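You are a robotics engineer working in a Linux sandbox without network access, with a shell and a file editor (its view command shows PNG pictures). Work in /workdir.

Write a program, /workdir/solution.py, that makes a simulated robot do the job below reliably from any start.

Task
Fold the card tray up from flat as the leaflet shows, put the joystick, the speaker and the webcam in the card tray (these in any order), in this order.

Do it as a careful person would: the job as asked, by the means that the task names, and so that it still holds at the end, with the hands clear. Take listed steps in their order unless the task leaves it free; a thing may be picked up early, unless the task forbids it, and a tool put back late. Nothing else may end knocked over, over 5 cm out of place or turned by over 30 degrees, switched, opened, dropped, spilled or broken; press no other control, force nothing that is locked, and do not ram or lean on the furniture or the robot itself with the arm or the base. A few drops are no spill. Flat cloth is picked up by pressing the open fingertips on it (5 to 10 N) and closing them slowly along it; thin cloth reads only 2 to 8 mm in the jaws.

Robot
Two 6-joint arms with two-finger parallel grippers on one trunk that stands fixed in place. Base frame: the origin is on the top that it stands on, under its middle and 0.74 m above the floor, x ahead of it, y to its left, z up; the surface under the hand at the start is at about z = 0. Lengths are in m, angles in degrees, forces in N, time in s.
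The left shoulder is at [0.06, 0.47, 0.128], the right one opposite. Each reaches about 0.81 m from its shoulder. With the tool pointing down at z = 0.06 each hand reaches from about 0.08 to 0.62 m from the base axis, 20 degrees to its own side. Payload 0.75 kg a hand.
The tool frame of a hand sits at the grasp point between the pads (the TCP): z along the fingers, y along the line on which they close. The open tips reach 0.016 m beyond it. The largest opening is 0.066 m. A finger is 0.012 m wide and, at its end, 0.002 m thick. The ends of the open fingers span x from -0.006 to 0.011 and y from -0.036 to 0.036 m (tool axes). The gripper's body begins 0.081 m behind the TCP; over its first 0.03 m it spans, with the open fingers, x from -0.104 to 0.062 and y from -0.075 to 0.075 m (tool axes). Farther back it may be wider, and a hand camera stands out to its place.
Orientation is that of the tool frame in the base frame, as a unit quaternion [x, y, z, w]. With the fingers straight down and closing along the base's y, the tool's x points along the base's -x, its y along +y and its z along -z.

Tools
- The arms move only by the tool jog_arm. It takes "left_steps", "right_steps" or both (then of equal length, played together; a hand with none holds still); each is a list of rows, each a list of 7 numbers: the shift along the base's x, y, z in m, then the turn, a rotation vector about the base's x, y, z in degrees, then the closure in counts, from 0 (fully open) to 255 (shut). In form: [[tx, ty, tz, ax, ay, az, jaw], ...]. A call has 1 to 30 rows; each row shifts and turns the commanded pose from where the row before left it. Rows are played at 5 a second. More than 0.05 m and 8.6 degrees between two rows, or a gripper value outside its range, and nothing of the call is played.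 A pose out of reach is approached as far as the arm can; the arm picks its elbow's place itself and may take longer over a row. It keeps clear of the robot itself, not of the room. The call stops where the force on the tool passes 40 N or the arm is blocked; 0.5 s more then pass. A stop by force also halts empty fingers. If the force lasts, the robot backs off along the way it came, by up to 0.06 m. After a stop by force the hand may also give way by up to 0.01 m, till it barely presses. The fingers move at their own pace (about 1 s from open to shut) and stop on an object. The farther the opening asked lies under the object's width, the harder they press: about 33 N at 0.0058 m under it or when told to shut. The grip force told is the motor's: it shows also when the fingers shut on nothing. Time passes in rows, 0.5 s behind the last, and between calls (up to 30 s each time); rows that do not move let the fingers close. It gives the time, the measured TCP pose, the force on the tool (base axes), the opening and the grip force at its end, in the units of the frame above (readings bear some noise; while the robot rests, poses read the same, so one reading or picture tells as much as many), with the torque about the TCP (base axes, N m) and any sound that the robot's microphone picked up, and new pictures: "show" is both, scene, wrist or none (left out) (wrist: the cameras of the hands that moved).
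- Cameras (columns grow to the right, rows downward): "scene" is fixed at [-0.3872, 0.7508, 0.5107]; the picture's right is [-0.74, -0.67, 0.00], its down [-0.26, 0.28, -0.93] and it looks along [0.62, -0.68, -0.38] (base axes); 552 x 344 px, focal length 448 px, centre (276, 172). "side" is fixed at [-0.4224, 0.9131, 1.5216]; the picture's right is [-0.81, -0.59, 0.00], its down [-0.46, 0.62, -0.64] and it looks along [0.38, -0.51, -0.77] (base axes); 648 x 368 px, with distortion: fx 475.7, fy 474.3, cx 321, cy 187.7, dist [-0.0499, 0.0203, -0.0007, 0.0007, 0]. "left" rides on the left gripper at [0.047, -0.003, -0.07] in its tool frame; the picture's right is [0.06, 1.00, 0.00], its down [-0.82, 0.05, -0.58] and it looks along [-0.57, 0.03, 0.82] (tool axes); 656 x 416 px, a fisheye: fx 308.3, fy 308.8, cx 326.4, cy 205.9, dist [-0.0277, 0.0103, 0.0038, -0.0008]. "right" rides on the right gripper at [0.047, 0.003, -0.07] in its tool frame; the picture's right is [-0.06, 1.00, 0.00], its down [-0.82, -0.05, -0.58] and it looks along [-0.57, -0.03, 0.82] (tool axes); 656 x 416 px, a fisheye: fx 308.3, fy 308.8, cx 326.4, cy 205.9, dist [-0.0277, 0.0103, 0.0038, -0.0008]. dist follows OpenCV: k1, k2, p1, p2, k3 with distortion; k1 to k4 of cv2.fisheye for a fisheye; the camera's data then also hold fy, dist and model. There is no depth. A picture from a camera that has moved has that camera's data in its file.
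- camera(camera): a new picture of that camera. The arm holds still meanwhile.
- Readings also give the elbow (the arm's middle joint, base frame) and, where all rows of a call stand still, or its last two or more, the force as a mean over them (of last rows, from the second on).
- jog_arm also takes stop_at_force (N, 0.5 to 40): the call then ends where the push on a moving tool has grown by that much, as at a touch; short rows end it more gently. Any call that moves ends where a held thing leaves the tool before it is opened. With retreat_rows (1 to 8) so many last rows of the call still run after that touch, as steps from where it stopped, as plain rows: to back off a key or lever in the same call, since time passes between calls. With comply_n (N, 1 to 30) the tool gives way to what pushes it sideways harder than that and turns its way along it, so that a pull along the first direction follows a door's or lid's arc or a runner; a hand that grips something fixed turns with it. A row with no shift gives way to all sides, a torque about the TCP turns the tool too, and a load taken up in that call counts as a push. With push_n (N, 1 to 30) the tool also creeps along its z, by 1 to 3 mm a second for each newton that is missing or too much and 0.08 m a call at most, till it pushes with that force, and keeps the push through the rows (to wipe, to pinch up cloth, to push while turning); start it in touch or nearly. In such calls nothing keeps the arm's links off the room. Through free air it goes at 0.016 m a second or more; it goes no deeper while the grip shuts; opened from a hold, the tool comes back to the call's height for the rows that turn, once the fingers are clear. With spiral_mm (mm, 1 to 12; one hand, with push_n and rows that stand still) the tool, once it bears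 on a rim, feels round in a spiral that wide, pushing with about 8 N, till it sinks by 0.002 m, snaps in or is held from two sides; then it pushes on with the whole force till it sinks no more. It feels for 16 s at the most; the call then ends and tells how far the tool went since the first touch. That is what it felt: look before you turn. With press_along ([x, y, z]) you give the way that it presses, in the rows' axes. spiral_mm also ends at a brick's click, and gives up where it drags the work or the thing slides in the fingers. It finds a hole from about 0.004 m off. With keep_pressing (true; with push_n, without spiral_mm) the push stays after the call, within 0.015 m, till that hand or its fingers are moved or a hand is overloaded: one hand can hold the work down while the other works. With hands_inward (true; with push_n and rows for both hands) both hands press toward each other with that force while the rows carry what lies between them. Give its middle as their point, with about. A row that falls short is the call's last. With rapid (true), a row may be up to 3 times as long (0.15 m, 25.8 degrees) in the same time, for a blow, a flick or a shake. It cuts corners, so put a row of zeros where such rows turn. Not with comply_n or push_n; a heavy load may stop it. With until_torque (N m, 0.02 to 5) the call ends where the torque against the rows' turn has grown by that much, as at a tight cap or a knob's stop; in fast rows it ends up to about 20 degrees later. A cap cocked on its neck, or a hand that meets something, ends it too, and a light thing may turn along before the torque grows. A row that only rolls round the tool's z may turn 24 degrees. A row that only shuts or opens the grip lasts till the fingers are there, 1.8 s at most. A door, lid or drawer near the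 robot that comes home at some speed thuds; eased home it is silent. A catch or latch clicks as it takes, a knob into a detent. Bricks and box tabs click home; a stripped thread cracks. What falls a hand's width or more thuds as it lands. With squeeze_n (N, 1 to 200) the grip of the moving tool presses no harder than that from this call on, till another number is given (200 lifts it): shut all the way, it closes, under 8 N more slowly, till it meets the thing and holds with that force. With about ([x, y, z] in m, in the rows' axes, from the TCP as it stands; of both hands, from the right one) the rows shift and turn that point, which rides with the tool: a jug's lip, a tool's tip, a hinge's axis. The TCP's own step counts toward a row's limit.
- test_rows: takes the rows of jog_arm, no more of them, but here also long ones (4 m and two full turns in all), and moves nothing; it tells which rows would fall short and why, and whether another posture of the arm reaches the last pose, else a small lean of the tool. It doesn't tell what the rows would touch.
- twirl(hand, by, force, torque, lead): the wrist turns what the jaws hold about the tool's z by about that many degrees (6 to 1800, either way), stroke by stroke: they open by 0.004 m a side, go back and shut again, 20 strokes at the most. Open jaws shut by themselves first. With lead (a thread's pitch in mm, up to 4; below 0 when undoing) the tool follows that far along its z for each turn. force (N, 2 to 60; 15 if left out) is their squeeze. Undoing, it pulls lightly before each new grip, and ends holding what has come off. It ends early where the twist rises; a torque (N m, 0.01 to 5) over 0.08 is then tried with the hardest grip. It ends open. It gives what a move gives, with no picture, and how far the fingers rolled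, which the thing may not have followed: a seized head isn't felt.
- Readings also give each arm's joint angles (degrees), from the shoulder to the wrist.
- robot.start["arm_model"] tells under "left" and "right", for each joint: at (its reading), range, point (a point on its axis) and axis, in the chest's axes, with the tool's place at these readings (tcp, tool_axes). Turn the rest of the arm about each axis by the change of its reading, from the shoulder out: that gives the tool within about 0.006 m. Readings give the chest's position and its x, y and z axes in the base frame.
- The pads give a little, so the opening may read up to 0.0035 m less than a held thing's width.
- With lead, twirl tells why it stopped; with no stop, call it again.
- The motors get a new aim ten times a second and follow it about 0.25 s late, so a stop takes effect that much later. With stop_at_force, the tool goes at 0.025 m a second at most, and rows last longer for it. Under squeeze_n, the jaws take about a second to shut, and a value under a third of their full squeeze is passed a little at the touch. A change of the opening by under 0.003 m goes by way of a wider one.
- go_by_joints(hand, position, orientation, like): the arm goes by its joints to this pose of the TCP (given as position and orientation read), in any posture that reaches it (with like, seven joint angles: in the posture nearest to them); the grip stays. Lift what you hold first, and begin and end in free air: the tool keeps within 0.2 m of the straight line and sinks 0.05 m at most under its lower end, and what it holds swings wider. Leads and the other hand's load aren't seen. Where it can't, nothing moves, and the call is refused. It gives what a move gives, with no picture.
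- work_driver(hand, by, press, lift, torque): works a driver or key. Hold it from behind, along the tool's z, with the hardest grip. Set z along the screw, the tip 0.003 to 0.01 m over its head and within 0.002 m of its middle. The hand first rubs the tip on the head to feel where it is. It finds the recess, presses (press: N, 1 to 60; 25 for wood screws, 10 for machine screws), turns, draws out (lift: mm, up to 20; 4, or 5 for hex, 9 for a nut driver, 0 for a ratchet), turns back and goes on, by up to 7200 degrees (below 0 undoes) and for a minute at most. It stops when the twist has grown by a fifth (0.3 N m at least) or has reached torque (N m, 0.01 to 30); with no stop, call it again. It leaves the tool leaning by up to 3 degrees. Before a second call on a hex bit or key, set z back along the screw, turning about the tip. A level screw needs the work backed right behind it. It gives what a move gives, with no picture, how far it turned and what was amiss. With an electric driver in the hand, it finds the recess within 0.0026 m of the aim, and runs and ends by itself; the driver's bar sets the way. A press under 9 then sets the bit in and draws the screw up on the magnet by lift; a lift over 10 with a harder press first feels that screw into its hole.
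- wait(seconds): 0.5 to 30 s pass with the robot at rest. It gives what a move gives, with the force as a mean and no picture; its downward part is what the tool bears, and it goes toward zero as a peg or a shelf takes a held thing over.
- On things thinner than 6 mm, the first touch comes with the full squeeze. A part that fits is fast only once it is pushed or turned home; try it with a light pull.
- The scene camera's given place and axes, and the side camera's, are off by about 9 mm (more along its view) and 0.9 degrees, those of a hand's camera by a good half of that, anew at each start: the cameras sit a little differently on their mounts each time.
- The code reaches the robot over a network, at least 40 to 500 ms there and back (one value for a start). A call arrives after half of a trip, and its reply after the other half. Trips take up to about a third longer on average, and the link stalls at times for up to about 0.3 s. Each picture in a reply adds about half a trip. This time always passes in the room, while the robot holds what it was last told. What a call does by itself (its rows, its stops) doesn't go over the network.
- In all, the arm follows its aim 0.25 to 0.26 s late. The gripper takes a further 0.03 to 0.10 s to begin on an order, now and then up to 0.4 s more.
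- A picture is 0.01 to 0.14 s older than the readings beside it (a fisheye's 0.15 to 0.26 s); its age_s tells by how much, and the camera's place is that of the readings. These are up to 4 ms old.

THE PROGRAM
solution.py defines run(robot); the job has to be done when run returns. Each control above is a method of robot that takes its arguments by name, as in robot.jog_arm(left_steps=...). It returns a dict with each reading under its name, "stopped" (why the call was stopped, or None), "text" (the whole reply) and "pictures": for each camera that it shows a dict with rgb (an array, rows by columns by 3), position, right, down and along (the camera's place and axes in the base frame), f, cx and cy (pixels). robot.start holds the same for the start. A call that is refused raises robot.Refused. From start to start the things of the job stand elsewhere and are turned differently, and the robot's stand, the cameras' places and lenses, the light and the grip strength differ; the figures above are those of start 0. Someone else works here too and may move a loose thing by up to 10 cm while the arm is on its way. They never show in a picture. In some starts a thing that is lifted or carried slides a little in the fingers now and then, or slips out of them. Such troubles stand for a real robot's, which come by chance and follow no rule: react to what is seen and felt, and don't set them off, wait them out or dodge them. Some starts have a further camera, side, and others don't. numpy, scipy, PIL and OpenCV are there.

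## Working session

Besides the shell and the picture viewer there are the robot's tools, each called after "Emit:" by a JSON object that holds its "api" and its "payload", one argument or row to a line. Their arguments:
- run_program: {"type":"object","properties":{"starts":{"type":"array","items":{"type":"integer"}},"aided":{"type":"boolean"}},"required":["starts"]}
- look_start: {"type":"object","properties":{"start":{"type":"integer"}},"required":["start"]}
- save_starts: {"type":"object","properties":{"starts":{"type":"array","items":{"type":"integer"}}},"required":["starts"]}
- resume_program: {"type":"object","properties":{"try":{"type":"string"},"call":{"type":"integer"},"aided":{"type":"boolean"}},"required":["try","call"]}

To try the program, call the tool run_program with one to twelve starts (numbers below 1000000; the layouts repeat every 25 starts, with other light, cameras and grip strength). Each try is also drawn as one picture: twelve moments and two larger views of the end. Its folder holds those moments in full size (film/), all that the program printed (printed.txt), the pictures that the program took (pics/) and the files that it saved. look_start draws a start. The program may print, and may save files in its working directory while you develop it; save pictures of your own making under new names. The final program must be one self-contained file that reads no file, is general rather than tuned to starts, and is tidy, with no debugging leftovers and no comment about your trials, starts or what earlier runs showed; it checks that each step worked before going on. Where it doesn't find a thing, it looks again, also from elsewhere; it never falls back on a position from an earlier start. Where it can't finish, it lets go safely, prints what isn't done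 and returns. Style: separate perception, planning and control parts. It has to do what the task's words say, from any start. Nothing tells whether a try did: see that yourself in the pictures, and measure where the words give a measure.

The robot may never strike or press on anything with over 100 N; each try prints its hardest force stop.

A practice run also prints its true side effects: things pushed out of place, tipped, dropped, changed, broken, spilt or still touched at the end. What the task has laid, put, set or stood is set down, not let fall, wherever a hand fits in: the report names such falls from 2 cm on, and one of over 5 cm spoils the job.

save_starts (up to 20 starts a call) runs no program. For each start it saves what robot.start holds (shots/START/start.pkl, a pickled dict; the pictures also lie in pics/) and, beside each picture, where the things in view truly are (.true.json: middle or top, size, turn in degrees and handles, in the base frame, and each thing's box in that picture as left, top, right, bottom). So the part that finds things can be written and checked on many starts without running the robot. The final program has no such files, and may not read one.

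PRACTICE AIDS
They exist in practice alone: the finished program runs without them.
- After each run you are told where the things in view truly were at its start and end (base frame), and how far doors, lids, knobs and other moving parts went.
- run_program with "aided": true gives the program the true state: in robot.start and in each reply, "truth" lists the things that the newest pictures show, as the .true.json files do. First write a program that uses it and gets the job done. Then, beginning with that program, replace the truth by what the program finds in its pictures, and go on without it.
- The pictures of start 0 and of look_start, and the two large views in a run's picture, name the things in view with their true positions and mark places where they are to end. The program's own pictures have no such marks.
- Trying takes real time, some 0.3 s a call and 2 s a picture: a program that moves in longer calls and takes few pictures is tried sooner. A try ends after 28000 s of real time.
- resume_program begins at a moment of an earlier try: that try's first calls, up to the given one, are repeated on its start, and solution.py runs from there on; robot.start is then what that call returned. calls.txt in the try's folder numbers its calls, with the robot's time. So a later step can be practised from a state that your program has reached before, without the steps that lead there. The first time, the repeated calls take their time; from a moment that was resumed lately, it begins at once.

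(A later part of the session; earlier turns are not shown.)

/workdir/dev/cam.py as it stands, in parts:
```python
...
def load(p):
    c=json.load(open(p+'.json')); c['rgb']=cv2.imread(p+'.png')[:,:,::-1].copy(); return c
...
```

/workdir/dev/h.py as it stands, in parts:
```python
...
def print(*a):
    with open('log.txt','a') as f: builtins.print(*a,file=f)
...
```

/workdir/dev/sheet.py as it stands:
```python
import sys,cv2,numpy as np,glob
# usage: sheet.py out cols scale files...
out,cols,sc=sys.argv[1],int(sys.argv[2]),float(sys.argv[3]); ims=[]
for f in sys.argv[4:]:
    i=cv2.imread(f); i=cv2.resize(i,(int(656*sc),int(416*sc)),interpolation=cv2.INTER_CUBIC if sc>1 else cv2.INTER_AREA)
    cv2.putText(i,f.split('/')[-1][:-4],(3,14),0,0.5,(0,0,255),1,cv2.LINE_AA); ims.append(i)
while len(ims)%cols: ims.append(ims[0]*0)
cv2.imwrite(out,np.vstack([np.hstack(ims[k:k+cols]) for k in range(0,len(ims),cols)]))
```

```bash
cd /workdir && cat src/d_fit.py; ls start0/pics runs/017_start12 runs/017_start12/*/ | head -80
```

```text
# ---------------------------------------------------------------------------
# Perception: the card
# ---------------------------------------------------------------------------

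YELLOW = 0.48


@dataclass
class Card:
    """Where the card lies and how far its creases are bent (degrees)."""
    place: np.ndarray
    angles: np.ndarray = field(default_factory=lambda: np.zeros(len(CREASES)))

    @property
    def frame(self):
        return planar(*self.place)

    def angle(self, crease):
        return self.angles[CREASE[crease]]

    def bent(self, angles):
        card = Card(self.place.copy(), self.angles.copy())
        for crease, angle in angles.items():
            card.angles[CREASE[crease]] = angle
        return card


@dataclass
class View:
    """A picture with the pose of its camera and the joint readings of the arm that carries it."""
    picture: Picture
    camera: np.ndarray
    hand: str
    joints: np.ndarray
    opening: float


@dataclass
class Edges:
    """Points on the card's outline as one camera should see them."""
    panels: np.ndarray
    points: np.ndarray
    outward: np.ndarray
    pixels: np.ndarray
    normals: np.ndarray

    def __getitem__(self, which):
        return Edges(*(values[which] for values in vars(self).values()))

    def __len__(self):
        return len(self.panels)


def image_normals(picture, points, along, outward):
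    """Pixels of points on an edge (camera frame) and the edge's outward normals in the picture."""
    pixels = picture.project(points)
    tangents = picture.project(points + along * 1e-4) - pixels
    normals = np.c_[tangents[:, 1], -tangents[:, 0]] / (np.linalg.norm(tangents, axis=1, keepdims=True) + 1e-12)
    away = picture.project(points + outward * 1e-4) - pixels
    return pixels, normals * np.sign((normals * away).sum(axis=1))[:, None]


def outline(picture, camera, card):
    """The edges of the card that stand against something other than card."""
    to_camera = inverse(camera)
    poses = {name: card.frame @ T for name, T in panel_poses(card.angles).items()}
    covered = np.zeros((picture.height, picture.width), np.uint8)
    parts = []
    for index, panel in enumerate(PANELS):
        T = poses[panel.name]
        face = Z * THICKNESS / 2 * np.sign(apply(inverse(T), camera[:3, 3])[2] - THICKNESS / 2)
        cv2.fillPoly(covered, [np.int32(picture.project(apply(to_camera @ T, panel.rim + face)) * 8)], 1, shift=3)
        points, outward = apply(T, panel.marks + face), panel.normals @ T[:3, :3].T
        seen = image_normals(picture, apply(to_camera, points), np.cross(T[:3, 2], outward) @ camera[:3, :3],
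                             outward @ camera[:3, :3])
        parts.append((np.full(len(points), index), points, outward, *seen))
    edges = Edges(*map(np.concatenate, zip(*parts)))
    clear = picture.shows(edges.pixels)
    for gap in (2.5, 6):
        clear &= picture.sample(np.float32(covered), edges.pixels + edges.normals * gap) < 0.3
    return edges[clear]


def profiles(edges_pixels, normals, reach):
    steps = np.arange(-reach - 3, reach + 3.01, 0.5)
    return steps, edges_pixels[:, None] + normals[:, None] * steps[None, :, None]


def nearest_step(steps, values, candidates):
    """Per profile: whether it has a candidate, and the exact place of the falling step nearest to its middle."""
    inner = np.arange(6, len(steps) - 7)
    rows = np.arange(len(values))
    best = np.where(candidates, np.abs(steps[inner]), np.inf).argmin(axis=1)
    found, at = candidates[rows, best], inner[best]
    window = values[rows[:, None], at[:, None] + np.arange(-5, 7)]
    share = np.clip((window - window[:, -1:]) / (window[:, :1] - window[:, -1:] + 1e-6), 0, 1)
    return found, steps[at - 5] - 0.25 + 0.5 * share.sum(axis=1)


def find_outline(picture, edges, reach):
    """How far along its normal each edge point lies from where yellow ends in the picture."""
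    steps, lines = profiles(edges.pixels, edges.normals, reach)
    yellow, light = picture.sample(picture.yellowness, lines), picture.sample(picture.brightness, lines)
    shown = picture.shows(lines, 1)
    i = np.arange(6, len(steps) - 7)
    ends = ((yellow[:, i] >= YELLOW) & (yellow[:, i + 1] < YELLOW)
            & (yellow[:, i - 5] > YELLOW + 0.05) & (yellow[:, i + 6] < YELLOW - 0.05)
            & (light[:, i + 6] > 0.65 * light[:, i - 5]) & (light[:, i - 5] > 45)
            & shown[:, i - 5] & shown[:, i + 6])
    return nearest_step(steps, yellow, ends)


def search_card(view, card, span, turns):
    """The place within span of the present one where the card's outline best fits the yellow in a view."""
    picture = view.picture
    evidence = np.where(picture.yellowness > YELLOW, 1, -1) * (picture.brightness > 70)
    evidence = cv2.GaussianBlur(np.float32(evidence), (0, 0), 3)
    whole = copy.copy(picture)
    whole.shows = lambda pixels: np.ones(len(pixels), bool)
    edges = outline(whole, view.camera, card)[::3]
    probes = apply(inverse(card.frame), np.vstack([edges.points - edges.outward * 12 * MM,
                                                   edges.points + edges.outward * 12 * MM]))
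    weights = np.repeat([1.0, -1.0], len(edges))
    ticks = np.arange(-span, span + 1e-6, 8 * MM)
    shifts = np.array([(x, y, 0) for x in ticks for y in ticks])
    best = (-np.inf, card.place)
    for yaw in card.place[2] + np.radians(np.arange(-turns, turns + 1, 5)):
        points = apply(planar(*card.place[:2], yaw), probes) + shifts[:, None]
        pixels = picture.project(apply(inverse(view.camera), points))
        scores = (picture.sample(evidence, pixels) * picture.shows(pixels)) @ weights
        k = scores.argmax()
        if scores[k] > best[0]:
            best = (scores[k], np.r_[card.place[:2] + shifts[k, :2], yaw])
    return Card(best[1], card.angles.copy())


@dataclass
class Fit:
    card: Card
    cameras: list
    matches: list
    spread: np.ndarray
    expected: int

    @property
    def matched(self):
        return sum(len(edges) for edges in self.matches)


def edge_jacobian(picture, camera, card, edges):
    """How edge points move along their normals with the card's place and angles, and with the camera's pose."""
    local = apply(inverse(camera), edges.points)
    slope = np.stack([((picture.project(local + axis * 1e-5) - edges.pixels) * edges.normals).sum(axis=1) / 1e-5
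                      for axis in (X, Y, Z)], axis=1)
    pull = slope @ camera[:3, :3].T
    by_card = np.zeros((len(edges), 3 + len(CREASES)))
    by_card[:, :2] = pull[:, :2]
    by_card[:, 2] = np.cross(edges.points - card.frame[:3, 3], pull)[:, 2]
    poses = panel_poses(card.angles)
    for panel in PANELS[1:]:
        T = card.frame @ poses[panel.name]
        moment = np.cross(edges.points - apply(T, panel.point), pull) @ (T[:3, :3] @ panel.axis)
        by_card[:, 3 + CREASE[panel.name]] = np.radians(moment) * np.isin(edges.panels, CARRIED[panel.name])
    return by_card, -np.hstack([slope, np.cross(local, slope)])


def fit_card(views, prior, card_spread, camera_spread, reaches=(16, 10, 6, 4, 3)):
    """Fits the card's place and angles, and a small correction of each camera, to the edges in some views."""
    size = len(card_spread)
    stiffness = np.diag(np.concatenate([card_spread] + [camera_spread] * len(views)) ** -2.0)
    x = np.zeros(len(stiffness))
    for reach in reaches:
        card = Card(prior.place + x[:3], prior.angles + x[3:size])
        rows, gaps, matches, expected = [], [], [], 0
        for k, view in enumerate(views):
            own = slice(size + 6 * k, size + 6 * k + 6)
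            camera = view.camera @ twist(x[own])
            edges = outline(view.picture, camera, card)
            expected += len(edges)
            found, gap = find_outline(view.picture, edges, reach) if len(edges) else (np.zeros(0, bool), np.zeros(0))
            edges, gap = edges[found], gap[found]
            J = np.zeros((len(edges), len(x)))
            J[:, :size], J[:, own] = edge_jacobian(view.picture, camera, card, edges)
            edges.pixels = edges.pixels + edges.normals * gap[:, None]
            edges.points = apply(inverse(card.frame), edges.points)
            rows.append(J), gaps.append(gap), matches.append(edges)
        J, gap = np.vstack(rows), np.concatenate(gaps)
        step = np.zeros(len(x))
        for scale in np.geomspace(reach, max(0.6, reach / 6), 6):
            weights = 1 / (1 + ((gap - J @ step) / scale) ** 2) / max(1.0, reach / 6) ** 2
            information = J.T @ (J * weights[:, None]) + stiffness
            step = np.linalg.solve(information, J.T @ (weights * gap) - stiffness @ x)
        x = x + step
    good = np.split(np.abs(gap - J @ step) < 1.2, np.cumsum([len(edges) for edges in matches])[:-1])
    return Fit(Card(prior.place + x[:3], prior.angles + x[3:size]),
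               [view.camera @ twist(d) for view, d in zip(views, x[size:].reshape(-1, 6))],
               [edges[keep] for edges, keep in zip(matches, good)],
               np.sqrt(np.diag(np.linalg.inv(information))[:size]), expected)


# ---------------------------------------------------------------------------
# Perception: where the fingers and the hand cameras truly are
# ---------------------------------------------------------------------------

MOUNT_SPREAD = np.array([4 * MM] * 3 + [np.radians(0.6)] * 3)
OFFSET_SPREAD = np.radians([1, 0.7, 0.7, 2.5, 2, 2.5])


def finger_outline(opening):
    """Points on the edges of the fingers' inner faces, with the edges' directions and normals (tool frame)."""
    stretches = [((-0.5, 15.6), (7.3, 15.6), 8), ((-7.8, -25), (-2.0, 13), 10), ((9.1, 14), (10.6, 10.5), 3)]
    points, along = [], []
    for side in (-1, 1):
        for a, b, count in stretches:
            a, b = (np.array([x * MM, side * opening / 2, z * MM]) for x, z in (a, b))
            points += list(np.linspace(a, b, count))
            along += [unit(b - a)] * count
    return np.array(points), np.array(along), np.cross(along, Y)


def find_fingers(views, mount):
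    """Where the edges of the open fingers lie in the pictures of a hand's camera."""
    picture = views[0].picture
    light = np.max([view.picture.brightness / np.percentile(view.picture.brightness, 75) for view in views], axis=0)
    points, along, outward = finger_outline(views[0].opening)
    x = np.zeros(6)
    for reach in (40, 25, 12, 6, 3):
        M = inverse(mount @ twist(x))
        pixels, normals = image_normals(picture, apply(M, points), along @ M[:3, :3].T, outward @ M[:3, :3].T)
        steps, lines = profiles(pixels, normals, reach)
        dark = -picture.sample(np.float32(light), lines)
        i = np.arange(6, len(steps) - 7)
        found, gap = nearest_step(steps, dark, (dark[:, i] >= -0.6) & (dark[:, i + 1] < -0.6))
        seen = points[found], (pixels + normals * gap[:, None])[found], normals[found]

        def misfit(d):
            return np.r_[edge_gaps(picture, mount @ twist(d), *seen), d / MOUNT_SPREAD]

        x = least_squares(misfit, x, loss='soft_l1', f_scale=max(1, reach / 6), x_scale=MOUNT_SPREAD).x
    return seen, mount @ twist(x)


def edge_gaps(picture, camera, points, pixels, normals):
    return ((picture.project(apply(inverse(camera), points)) - pixels) * normals).sum(axis=1)


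def calibrate(arms, sightings, place):
    """Joint offsets and camera mounts from views of the flat card, and the card's place."""
    fingers = {hand: find_fingers([view for view, _ in sightings if view.hand == hand], arm.told_mount)
               for hand, arm in arms.items()}
    spread = np.r_[OFFSET_SPREAD, MOUNT_SPREAD]
    spread = np.r_[spread, spread, 0.05, 0.05, 0.2]

    def unpack(x):
        own = {hand: x[12 * k:12 * k + 12] for k, hand in enumerate(HANDS)}
        return {hand: (v[:6], arms[hand].told_mount @ twist(v[6:])) for hand, v in own.items()}, place + x[24:]

    def misfit(x):
        models, card_place = unpack(x)
        gaps = [x / spread]
        for view, edges in sightings:
            offsets, mount = models[view.hand]
            camera = forward(arms[view.hand].shoulder, view.joints + offsets)[0] @ mount
            gaps.append(edge_gaps(view.picture, inverse(planar(*card_place)) @ camera,
                                  edges.points, edges.pixels, edges.normals) / 2)
        for hand, (seen, _) in fingers.items():
            picture = next(view.picture for view, _ in sightings if view.hand == hand)
            gaps.append(edge_gaps(picture, models[hand][1], *seen) / 0.5)
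        return np.concatenate(gaps)

    result = least_squares(misfit, np.zeros(27), x_scale=spread, method='lm')
    result = least_squares(misfit, result.x, x_scale=spread, loss='soft_l1', max_nfev=8)
    return (*unpack(result.x), np.median(np.abs(result.fun[27:])) * 2)

runs/017_start12:
calls.txt
film
film.png
log.txt
pics
printed.txt
solution.py
v001.pkl
v002.pkl
v003.pkl
v004.pkl
v005.pkl
v006.pkl
v007.pkl
v008.pkl
v009.pkl
v010.pkl
v011.pkl
v012.pkl
v013.pkl
v014.pkl
v015.pkl
v016.pkl
v017.pkl
v018.pkl
v019.pkl
v020.pkl
v021.pkl
v022.pkl
v023.pkl
v024.pkl
v025.pkl
v026.pkl
v027.pkl
v028.pkl
v029.pkl
v030.pkl
v031.pkl
v032.pkl

runs/017_start12/film/:
00_0s.png
01_27s.png
02_45s.png
03_70s.png
04_93s.png
05_119s.png
06_143s.png
07_184s.png
08_228s.png
09_285s.png
10_337s.png
11_408s.png

runs/017_start12/pics/:
000_left.json
000_left.png
000_right.json
000_right.png
000_scene.json
000_scene.png
000_side.json
000_side.png
005_left.json
005_left.png
005_right.json
005_right.png
006_left.json
006_left.png
006_right.json
006_right.png
008_left.json
008_left.png
008_right.json
008_right.png
009_left.json
009_left.png
009_right.json
009_right.png
```

View /workdir/start0/pics/000_scene.png

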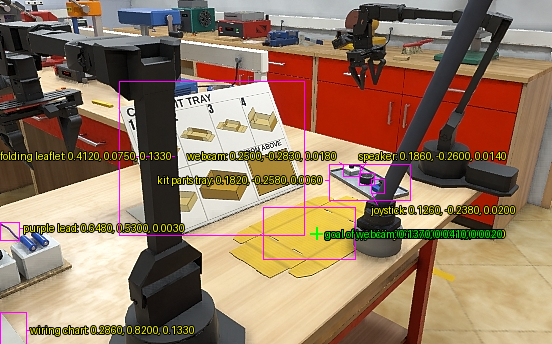

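View /workdir/start0/pics/000_side.png

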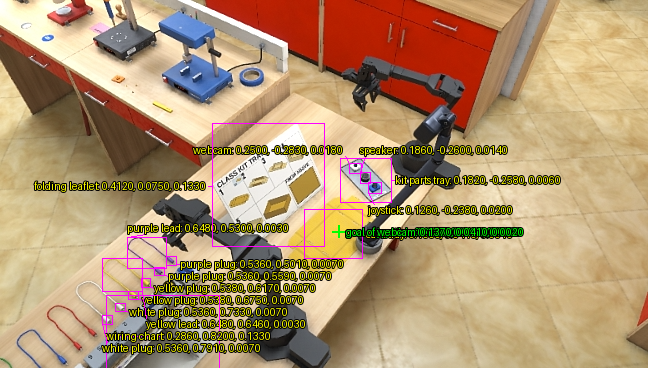

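```bash
cd /workdir && ls pics tmp | head -80; python3 -c "
import json
d=json.load(open('shots/0/pics/000_side.true.json')) if __import__('os').path.exists('shots/0/pics/000_side.true.json') else None
import glob
print(glob.glob('shots/0/**',recursive=True))
for t in (d if isinstance(d,list) else d.get('things',d)):
    if 'card' in t['name'] or 'joy' in t['name'] or 'leaf' in t['name'] or 'kit' in t['name']: print(t)
"
```

```text
pics:

tmp:
a.png
cal.pkl
cal.py
cal2.py
cal3.py
cal4.py
col.py
fing.py
fing2.py
geo.py
id.py
id2.py
id3.py
id4.py
id5.py
id6.py
ov.py
rect.py
scenes0.png
scenes1.png
scenes2.png
['shots/0/', 'shots/0/start.pkl', 'shots/0/pics', 'shots/0/pics/000_scene.png', 'shots/0/pics/000_left.json', 'shots/0/pics/000_left.png', 'shots/0/pics/000_side.true.json', 'shots/0/pics/000_scene.json', 'shots/0/pics/000_scene.true.json', 'shots/0/pics/000_right.true.json', 'shots/0/pics/000_right.png', 'shots/0/pics/000_left.true.json', 'shots/0/pics/000_side.json', 'shots/0/pics/000_right.json', 'shots/0/pics/000_side.png']
{'name': 'card tray', 'centre': [0.133, 0.041, 0.001], 'size': [0.191, 0.132, 0.002], 'yaw': -94.0, 'tilt': 0, 'foot_top_z': [0.0, 0.002], 'box': [304, 209, 362, 258]}
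{'name': 'joystick', 'centre': [0.126, -0.238, 0.02], 'size': [0.046, 0.032, 0.032], 'yaw': -110.0, 'tilt': 0, 'foot_top_z': [0.004, 0.036], 'box': [368, 182, 381, 193]}
{'name': 'card tray inside', 'top': [0.137, 0.041, 0.002], 'size': [0.152, 0.106], 'yaw': -94.0}
{'name': 'kit parts tray', 'centre': [0.182, -0.258, 0.006], 'size': [0.11, 0.22, 0.011], 'yaw': -110.0, 'tilt': 0, 'foot_top_z': [0.0, 0.011], 'box': [340, 158, 391, 202]}
{'name': 'folding leaflet', 'centre': [0.412, 0.075, 0.133], 'size': [0.42, 0.193, 0.265], 'yaw': -95.0, 'tilt': 0, 'foot_top_z': [0.0, 0.265], 'box': [212, 123, 324, 246]}
```

```bash
cd /workdir && python3 -c "
import json,glob
for s in (0,5,12):
  for f in glob.glob('shots/%d/pics/*.true.json'%s):
    d=json.load(open(f))
    for t in (d if isinstance(d,list) else d.get('things',d)):
        if 'card tray ' in t['name']: print(s,f[-18:],t)
" | head -20; python3 - <<'E'
import pickle
d=pickle.load(open('/workdir/runs/017_start12/v030.pkl','rb'))
for k,v in d['truth'].items():
    if 'card' in k: print(v)
E
python3 -c "
from PIL import Image
im=Image.open('/workdir/shots/0/pics/000_scene.png').crop((110,70,320,240)).resize((1260,1020),Image.LANCZOS); im.save('/workdir/tmp/a.png')"; cat runs/017_start12/printed.txt | tail -30; ls runs
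```

```text
0 000_side.true.json {'name': 'card tray inside', 'top': [0.137, 0.041, 0.002], 'size': [0.152, 0.106], 'yaw': -94.0}
0 00_scene.true.json {'name': 'card tray inside', 'top': [0.137, 0.041, 0.002], 'size': [0.152, 0.106], 'yaw': -94.0}
0 00_right.true.json {'name': 'card tray inside', 'top': [0.137, 0.041, 0.002], 'size': [0.152, 0.106], 'yaw': -94.0}
0 000_left.true.json {'name': 'card tray inside', 'top': [0.137, 0.041, 0.002], 'size': [0.152, 0.106], 'yaw': -94.0}
5 000_side.true.json {'name': 'card tray inside', 'top': [0.169, 0.062, 0.002], 'size': [0.152, 0.106], 'yaw': -90.0}
5 000_side.true.json {'name': 'card tray right back ear', 'centre': [0.253, -0.06, 0.001], 'handles': [[0.249, -0.085, 0.001]], 'moves': 'turns', 'axis': [-1.0, 0.0, 0.0], 'pivot': [0.255, -0.031, 0.001], 'now': 0.0, 'shut_open': [90.0, 0.0], 'box': [352, 190, 373, 209]}
5 000_side.true.json {'name': 'card tray back wall', 'centre': [0.255, 0.062, 0.001], 'moves': 'turns', 'axis': [0.0, -1.0, 0.0], 'pivot': [0.231, 0.062, 0.001], 'now': 0.0, 'shut_open': [90.0, 0.0], 'box': [308, 157, 362, 199]}
5 000_side.true.json {'name': 'card tray right outer wall', 'centre': [0.165, -0.057, 0.001], 'moves': 'turns', 'axis': [-1.0, 0.0, 0.0], 'pivot': [0.165, -0.034, 0.001], 'now': 0.0, 'shut_open': [90.0, 0.0], 'box': [320, 199, 364, 234]}
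5 000_side.true.json {'name': 'card tray right wall top', 'centre': [0.165, -0.083, 0.001], 'moves': 'turns', 'axis': [-1.0, 0.0, 0.0], 'pivot': [0.165, -0.081, 0.001], 'now': 0.0, 'shut_open': [90.0, 0.0], 'box': [332, 209, 364, 234]}
5 000_side.true.json {'name': 'card tray right inner wall', 'centre': [0.165, -0.109, 0.001], 'handles': [[0.165, -0.124, 0.001]], 'moves': 'turns', 'axis': [-1.0, 0.0, 0.0], 'pivot': [0.165, -0.086, 0.001], 'now': 0.0, 'shut_open': [90.0, 0.0], 'box': [333, 209, 374, 243]}
5 000_side.true.json {'name': 'card tray left back ear', 'centre': [0.253, 0.184, 0.001], 'handles': [[0.249, 0.209, 0.001]], 'moves': 'turns', 'axis': [1.0, 0.0, 0.0], 'pivot': [0.255, 0.155, 0.001], 'now': 0.0, 'shut_open': [90.0, 0.0], 'box': [297, 149, 318, 164]}
5 000_side.true.json {'name': 'card tray right front ear', 'centre': [0.077, -0.06, 0.001], 'handles': [[0.081, -0.085, 0.001]], 'moves': 'turns', 'axis': [-1.0, 0.0, 0.0], 'pivot': [0.075, -0.031, 0.001], 'now': 0.0, 'shut_open': [90.0, 0.0], 'box': [308, 224, 333, 243]}
5 000_side.true.json {'name': 'card tray front wall', 'centre': [0.075, 0.062, 0.001], 'moves': 'turns', 'axis': [0.0, 1.0, 0.0], 'pivot': [0.099, 0.062, 0.001], 'now': 0.0, 'shut_open': [90.0, 0.0], 'box': [271, 188, 319, 234]}
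5 000_side.true.json {'name': 'card tray left outer wall', 'centre': [0.165, 0.181, 0.001], 'moves': 'turns', 'axis': [1.0, 0.0, 0.0], 'pivot': [0.165, 0.158, 0.001], 'now': 0.0, 'shut_open': [90.0, 0.0], 'box': [266, 156, 308, 187]}
5 000_side.true.json {'name': 'card tray left wall top', 'centre': [0.165, 0.207, 0.001], 'moves': 'turns', 'axis': [1.0, 0.0, 0.0], 'pivot': [0.165, 0.205, 0.001], 'now': 0.0, 'shut_open': [90.0, 0.0], 'box': [266, 156, 297, 178]}
5 00_scene.true.json {'name': 'card tray inside', 'top': [0.169, 0.062, 0.002], 'size': [0.152, 0.106], 'yaw': -90.0}
5 00_scene.true.json {'name': 'card tray right back ear', 'centre': [0.253, -0.06, 0.001], 'handles': [[0.249, -0.085, 0.001]], 'moves': 'turns', 'axis': [-1.0, 0.0, 0.0], 'pivot': [0.255, -0.031, 0.001], 'now': 0.0, 'shut_open': [90.0, 0.0], 'box': [223, 195, 256, 209]}
5 00_scene.true.json {'name': 'card tray back wall', 'centre': [0.255, 0.062, 0.001], 'moves': 'turns', 'axis': [0.0, -1.0, 0.0], 'pivot': [0.231, 0.062, 0.001], 'now': 0.0, 'shut_open': [90.0, 0.0], 'box': [151, 203, 239, 249]}
5 00_scene.true.json {'name': 'card tray right outer wall', 'centre': [0.165, -0.057, 0.001], 'moves': 'turns', 'axis': [-1.0, 0.0, 0.0], 'pivot': [0.165, -0.034, 0.001], 'now': 0.0, 'shut_open': [90.0, 0.0], 'box': [240, 201, 308, 228]}
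5 00_scene.true.json {'name': 'card tray right wall top', 'centre': [0.165, -0.083, 0.001], 'moves': 'turns', 'axis': [-1.0, 0.0, 0.0], 'pivot': [0.165, -0.081, 0.001], 'now': 0.0, 'shut_open': [90.0, 0.0], 'box': [256, 200, 308, 218]}
{'name': 'card tray', 'centre': [0.217, 0.063, 0.001], 'size': [0.191, 0.132, 0.002], 'yaw': -92.0, 'tilt': 0, 'foot_top_z': [0.0, 0.002]}
{'name': 'card tray inside', 'top': [0.221, 0.063, 0.002], 'size': [0.152, 0.106], 'yaw': -92.0}
{'name': 'card tray left back ear', 'centre': [0.309, 0.182, 0.001], 'handles': [[0.306, 0.207, 0.001]], 'moves': 'turns', 'axis': [1.0, -0.04, 0.0], 'pivot': [0.31, 0.153, 0.001], 'now': 0.3, 'shut_open': [90.0, 0.0]}
{'name': 'card tray left inner wall', 'centre': [0.223, 0.233, 0.002], 'handles': [[0.223, 0.249, 0.002]], 'moves': 'turns', 'axis': [1.0, -0.04, 0.0], 'pivot': [0.222, 0.21, 0.001], 'now': -0.0, 'shut_open': [90.0, 0.0]}
{'name': 'card tray left wall top', 'centre': [0.222, 0.208, 0.001], 'moves': 'turns', 'axis': [1.0, -0.04, 0.0], 'pivot': [0.222, 0.206, 0.001], 'now': -0.0, 'shut_open': [90.0, 0.0]}
{'name': 'card tray left outer wall', 'centre': [0.221, 0.182, 0.001], 'moves': 'turns', 'axis': [1.0, -0.04, 0.0], 'pivot': [0.22, 0.159, 0.001], 'now': 0.5, 'shut_open': [90.0, 0.0]}
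{'name': 'card tray left front ear', 'centre': [0.136, 0.188, 0.013], 'handles': [[0.141, 0.213, 0.011]], 'moves': 'turns', 'axis': [0.85, -0.03, -0.53], 'pivot': [0.134, 0.159, 0.014], 'now': 0.2, 'shut_open': [90.0, 0.0]}
{'name': 'card tray right inner wall', 'centre': [0.21, -0.11, 0.001], 'handles': [[0.21, -0.125, 0.001]], 'moves': 'turns', 'axis': [-1.0, -0.02, 0.0], 'pivot': [0.209, -0.087, 0.001], 'now': -0.0, 'shut_open': [90.0, 0.0]}
{'name': 'card tray right wall top', 'centre': [0.211, -0.082, 0.001], 'moves': 'turns', 'axis': [-1.0, 0.04, 0.0], 'pivot': [0.211, -0.08, 0.001], 'now': 0.1, 'shut_open': [90.0, 0.0]}
{'name': 'card tray right outer wall', 'centre': [0.212, -0.056, 0.001], 'moves': 'turns', 'axis': [-1.0, 0.04, 0.0], 'pivot': [0.213, -0.033, 0.001], 'now': 0.2, 'shut_open': [90.0, 0.0]}
{'name': 'card tray right front ear', 'centre': [0.128, -0.056, 0.013], 'handles': [[0.13, -0.081, 0.011]], 'moves': 'turns', 'axis': [-0.85, 0.03, 0.53], 'pivot': [0.127, -0.027, 0.014], 'now': 0.2, 'shut_open': [90.0, 0.0]}
{'name': 'card tray front wall', 'centre': [0.131, 0.066, 0.013], 'moves': 'turns', 'axis': [0.04, 1.0, 0.0], 'pivot': [0.151, 0.065, 0.001], 'now': 31.7, 'shut_open': [90.0, 0.0]}
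{'name': 'card tray right back ear', 'centre': [0.277, -0.057, 0.001], 'handles': [[0.274, -0.083, 0.001]], 'moves': 'turns', 'axis': [-1.0, -0.06, 0.0], 'pivot': [0.277, -0.028, 0.001], 'now': 0.0, 'shut_open': [90.0, 0.0]}
{'name': 'card tray back wall', 'centre': [0.306, 0.06, 0.001], 'moves': 'turns', 'axis': [-0.04, -1.0, 0.0], 'pivot': [0.283, 0.06, 0.001], 'now': 0.1, 'shut_open': [90.0, 0.0]}
003_start0
004_start12
005_start12
006_start12
007_start12
008_start12
009_start12
010_start12
010_start5
011_start12
012_start12
012_start5
013_start12
014_start12
014_start5
015_start12
015_start5
016_start12
016_start5
017_start12
017_start5Exception ignored on flushing sys.stdout:
BrokenPipeError: [Errno 32] Broken pipe
```

View /workdir/tmp/a.png

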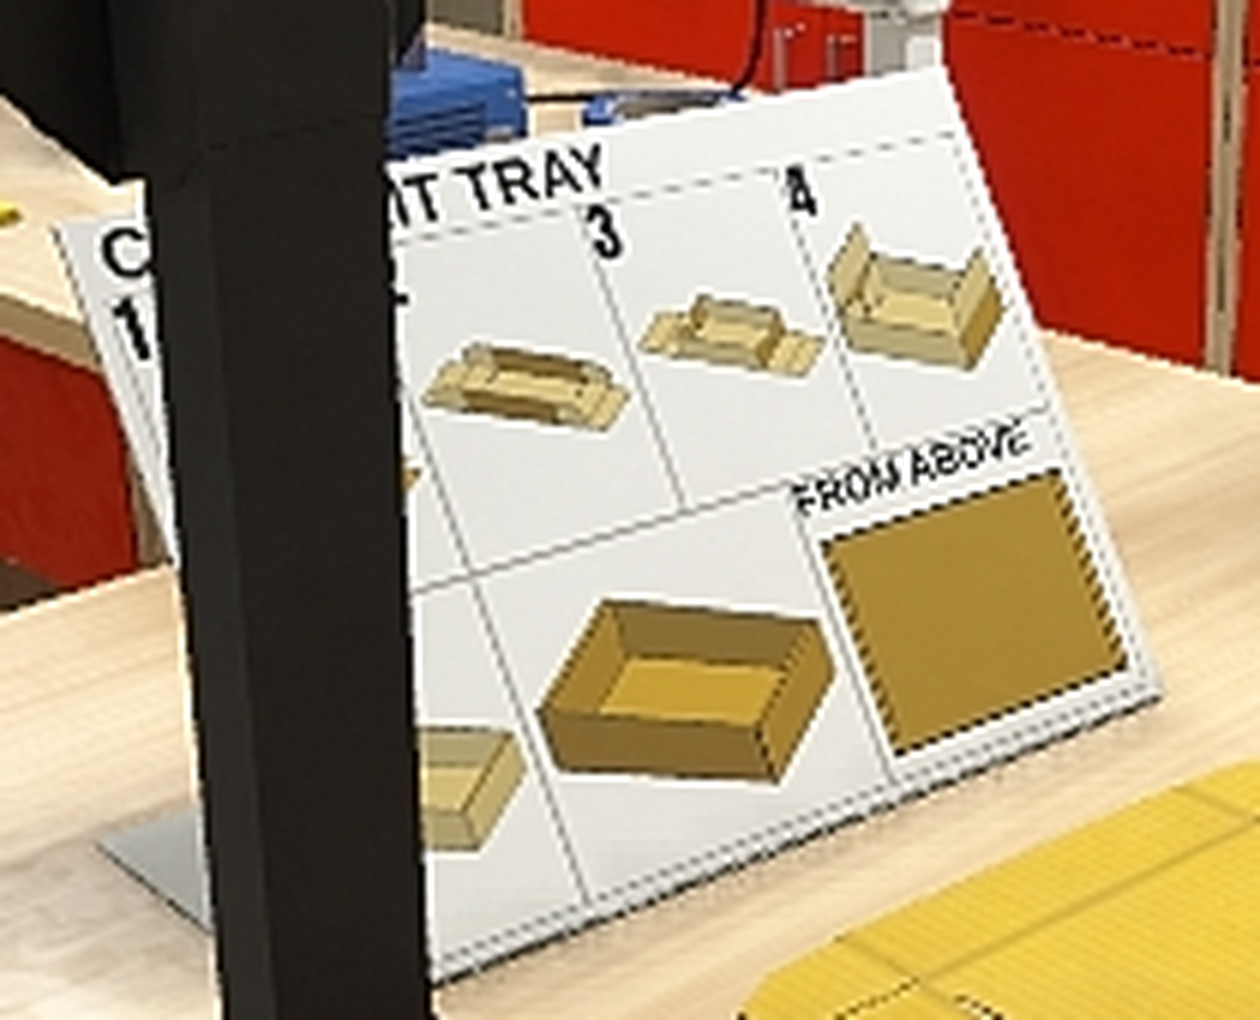

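View /workdir/runs/017_start12/film.png

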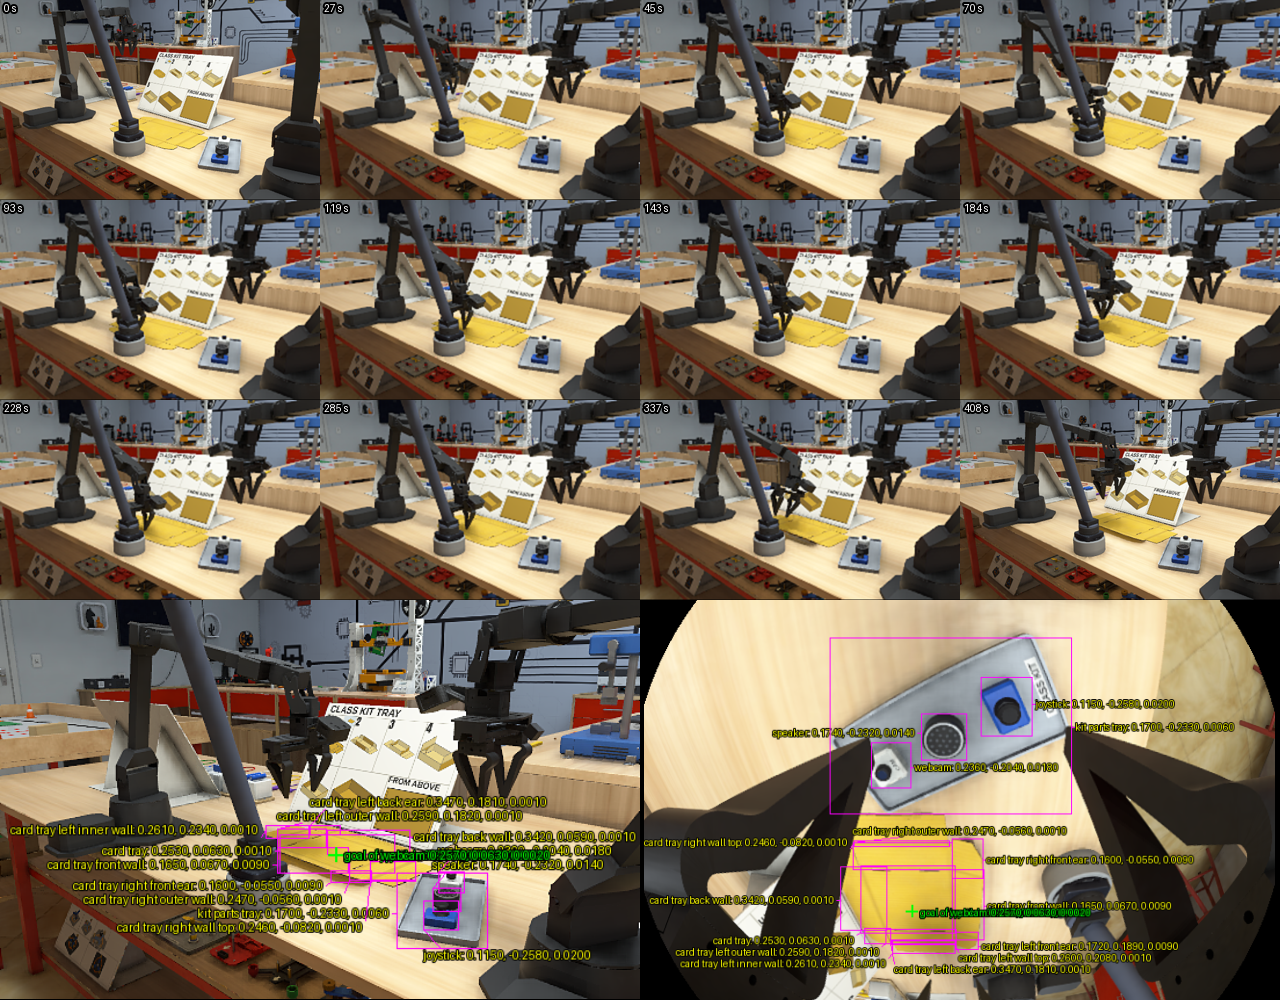

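```bash
cd /workdir && cat runs/017_start12/log.txt | cut -c1-200 | tail -50
```

```text
left 153 195
right 138 184
left 167 235
right 162 214
left [ 1.2  0.7 -0.6 -2.1 -0.9  1.7] [ -3.3   2.2  -1.6   1.8   1.5 -10.1]
right [-0.   0.5 -0.5 -1.6 -0.2 -1.7] [ -4.3   3.4  -1.4 -11.7   3.    6.3]
[188.8  56.7   3.1] 0.2815320054031394
fast    set 0.0 w 64.8 top 1.2 w 45.9 -> (182 60 1 y3 t0) f=1.2
regrip  set 1.2 w 64.4 mini 3.9 left 1.2 w 63.3 at0.5: 3.4 top 14.6 w 62.4 -> (181 60 1 y3 t0) 
tilt25  set 0.1 w 63.8 at0.5: 1.4 top 0.8 w 29.4 -> (177 60 1 y3 t0) f=0.8
press   set 0.8 w 64.3 at0.5: 0.1 top 0.0 w 0.2 -> (196 63 1 y5 t0) 
tilt10  set 0.1 w 64.1 at0.5: 2.1 top 0.1 w 43.8 -> (195 63 1 y5 t0) 
fast    set 0.1 w 63.2 top 0.5 w 44.5 -> (194 63 1 y5 t0) 
regrip  set 0.5 w 64.5 mini 2.4 left 1.1 w 61.1 at0.5: 1.1 top 0.4 w 37.4 -> (198 63 1 y4 t0) 
tilt25  set 0.4 w 63.5 at0.5: 2.0 top 0.2 w 21.4 -> (193 63 1 y4 t0) 
press   set 0.2 w 65.1 at0.5: 0.0 top 0.1 w 0.0 -> (206 61 1 y1 t0) 
tilt10  set 0.1 w 65.1 at0.5: 2.3 top 0.3 w 45.9 -> (206 61 1 y1 t0) 
fast    set 0.3 w 65.3 top 0.0 w 50.0 -> (205 61 1 y1 t0) 
regrip  set 0.0 w 63.2 mini 2.1 left 1.1 w 57.6 at0.5: 3.4 top 13.5 w 56.9 -> (206 62 1 y-1 t0) 
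tilt25  set 0.1 w 63.7 at0.5: 2.0 top 0.5 w 48.1 -> (205 62 1 y-1 t0) 
press   set 0.5 w 59.8 at0.5: 0.1 top -0.0 w 1.2 -> (213 63 1 y-2 t0) 
tilt10  set 0.0 w 62.9 at0.5: 1.9 top 0.3 w 42.7 -> (211 63 1 y-2 t0) 
regrip  set 0.3 w 63.0 mini 2.6 left 1.2 w 60.2 at0.5: 3.3 top 27.1 w 58.3 -> (209 63 1 y-2 t0) f=7.7
big     set 7.7 w 59.8 at0.5: 9.0 top 48.1 w 55.6 -> (208 63 1 y-2 t0) f=19.4
big     set 19.4 w 56.6 at0.5: 19.7 top 72.9 w 47.4 -> (208 63 1 y-2 t0) f=34.4
 345.5 down   l e[1.1 3.1 0.2][-0.  0.2 -0.1] F[-1 -1 17] w60.0 g0.0 (208 63 1 y-2 t0) f=34.4
 347.1 close   l e[1. 3.7 0.1][-0. -0.9 -1. ] F[-4 6 16] w44.7 g1.9 (208 63 1 y-2 t0) f=40.5
 348.5 close   l e[-5.4 3.9 1.2][0.4 -0.2 -1.3] F[-3 -1 17] w38.3 g10.3 (210 63 1 y-2 t0) f=41.4
 349.9 close   l e[-11.3  4.2  2. ][0.7 0.5 -1.3] F[-5 0 18] w38.2 g12.7 (211 63 1 y-2 t0) f=37.5
 351.3 close   l e[-13.9  3.  1.9][0.5 1.3 -1. ] F[-6 0 17] w37.2 g14.6 (214 62 1 y-2 t0) f=34.1
 352.7 close   l e[-14.3  2.4  1.2][0.4 1.4 -0.9] F[-5 -1 18] w36.7 g13.1 (218 61 1 y-2 t0) f=31.5
 356.5 released l e[7.5 3.5 0.3][0.1 -0.2 0.3] F[3 -7 5] w50.9 g1.1 (220 61 1 y-2 t0) f=31.7
 366.2 down   l e[-0.5 0.8 0.3][-0.1 -0.3 -0.7] F[0 -3 23] w59.1 g0.0 (217 63 1 y-2 t0) f=31.7
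 367.8 close   l e[-0.9 1.3 -0.1][-0.1 -1.2 -1.5] F[-4 7 22] w44.0 g1.3 (217 63 1 y-2 t0) f=39.1
 369.3 close   l e[-7.6 1.5 1.3][0.5 -0.3 -1.9] F[-3 1 24] w39.6 g16.3 (218 63 1 y-2 t0) f=39.5
 370.7 close   l e[-13.4  1.3  2. ][0.4 0.5 -1.6] F[-6 1 26] w39.5 g15.5 (218 62 1 y-2 t0) f=34.8
 372.3 close   l e[-17.2 -0.2  1.6][0.5 0.9 -1.5] F[-7 1 24] w39.4 g15.5 (220 61 2 y-2 t1) f=30.1
 373.5 close   l e[-20.5 -0.5  0.8][0.7 1.4 -1.4] F[-8 1 25] w39.4 g15.8 (221 60 2 y-2 t1) f=27.0
 374.9 over15  l e[-17.7 -0.9  5. ][0.6 0.2 -2.1] F[-15 17 32] w39.3 g15.7 (222 60 2 y-2 t1) f=41.0
 379.3 released l e[1.4 -1.6 1. ][0. -0.5 -0.7] F[2 -5 9] w51.5 g0.0 (227 58 2 y-2 t1) f=13.1
 387.7 down   l e[1.1 0.9 0.2][0.2 -0.  0.2] F[2 -3 21] w60.1 g0.1 (225 63 1 y-3 t0) f=25.2
 389.8 close   l e[-0.2 1.6 0.3][0.5 -1.3 -1.2] F[-6 8 22] w46.3 g7.2 (225 63 1 y-3 t0) f=38.7
 391.4 close   l e[-6.3 1.8 1.7][0.3 -0.5 -1.5] F[-4 1 24] w40.8 g16.2 (227 62 1 y-3 t0) f=38.6
 392.8 close   l e[-12.1  1.7  2.8][0.7 0.5 -1.4] F[-5 1 27] w40.9 g15.8 (227 62 1 y-3 t0) f=32.4
 394.2 close   l e[0. 0. 0.][0. 0. 0.] F[-3 4 2] w54.0 g0.0 (228 62 1 y-3 t0) f=29.1 stopped in row 3 (left hand): the force on the tool passed its limit at 40 N (the readings are from after the stop)
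 395.6 close   l e[-5.4 -0.4 1. ][-0.5 0.4 -0.6] F[-2 -5 12] w39.3 g13.0 (246 61 1 y-2 t0) f=20.8
 397.2 over15  l e[-3.2 -0.5 6.2][-0.5 -0.7 -1.2] F[-9 11 24] w39.5 g16.0 (246 60 1 y-2 t0) f=34.7
 399.0 over30  l e[0. 0. 0.][0. 0. 0.] F[2 -2 5] w52.3 g0.2 (247 59 1 y-2 t0) f=34.0 stopped in row 3 (left hand): the force on the tool passed its limit at 40 N (the readings are from after the stop)
 404.6 released l e[9.1 1.9 -0.1][-0.2 -0.9 0.1] F[4 -7 3] w51.5 g1.1 (256 61 18 y-4 t15) f=14.9
 408.1 end    (253 63 1 y-3 t0) f=20.0
```

```bash
cd /workdir && ls runs/017_start12/pics/*.png | head -20; python3 dev/sheet.py tmp/a.png 2 1 runs/017_start12/pics/005_left.png runs/017_start12/pics/006_left.png runs/017_start12/pics/008_left.png runs/017_start12/pics/009_right.png; python3 -c "
from PIL import Image
print(Image.open('runs/017_start12/film/11_408s.png').size)"; cat runs/017_start12/calls.txt | head -14 | cut -c1-150
```

```text
runs/017_start12/pics/000_left.png
runs/017_start12/pics/000_right.png
runs/017_start12/pics/000_scene.png
runs/017_start12/pics/000_side.png
runs/017_start12/pics/005_left.png
runs/017_start12/pics/005_right.png
runs/017_start12/pics/006_left.png
runs/017_start12/pics/006_right.png
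runs/017_start12/pics/008_left.png
runs/017_start12/pics/008_right.png
runs/017_start12/pics/009_left.png
runs/017_start12/pics/009_right.png
runs/017_start12/pics/011_left.png
runs/017_start12/pics/011_right.png
runs/017_start12/pics/014_left.png
runs/017_start12/pics/024_left.png
runs/017_start12/pics/039_left.png
runs/017_start12/pics/051_left.png
runs/017_start12/pics/064_left.png
runs/017_start12/pics/075_left.png
(640, 400)
1 3.6 s jog_arm
2 4.7 s go_by_joints
3 5.7 s go_by_joints
4 7.5 s jog_arm
5 11.7 s jog_arm
6 15.7 s jog_arm
7 19.1 s jog_arm
8 22.6 s jog_arm
9 27.1 s jog_arm
10 29.3 s jog_arm
11 31.4 s jog_arm
12 32.6 s jog_arm
13 33.8 s jog_arm
14 35.4 s jog_arm
```

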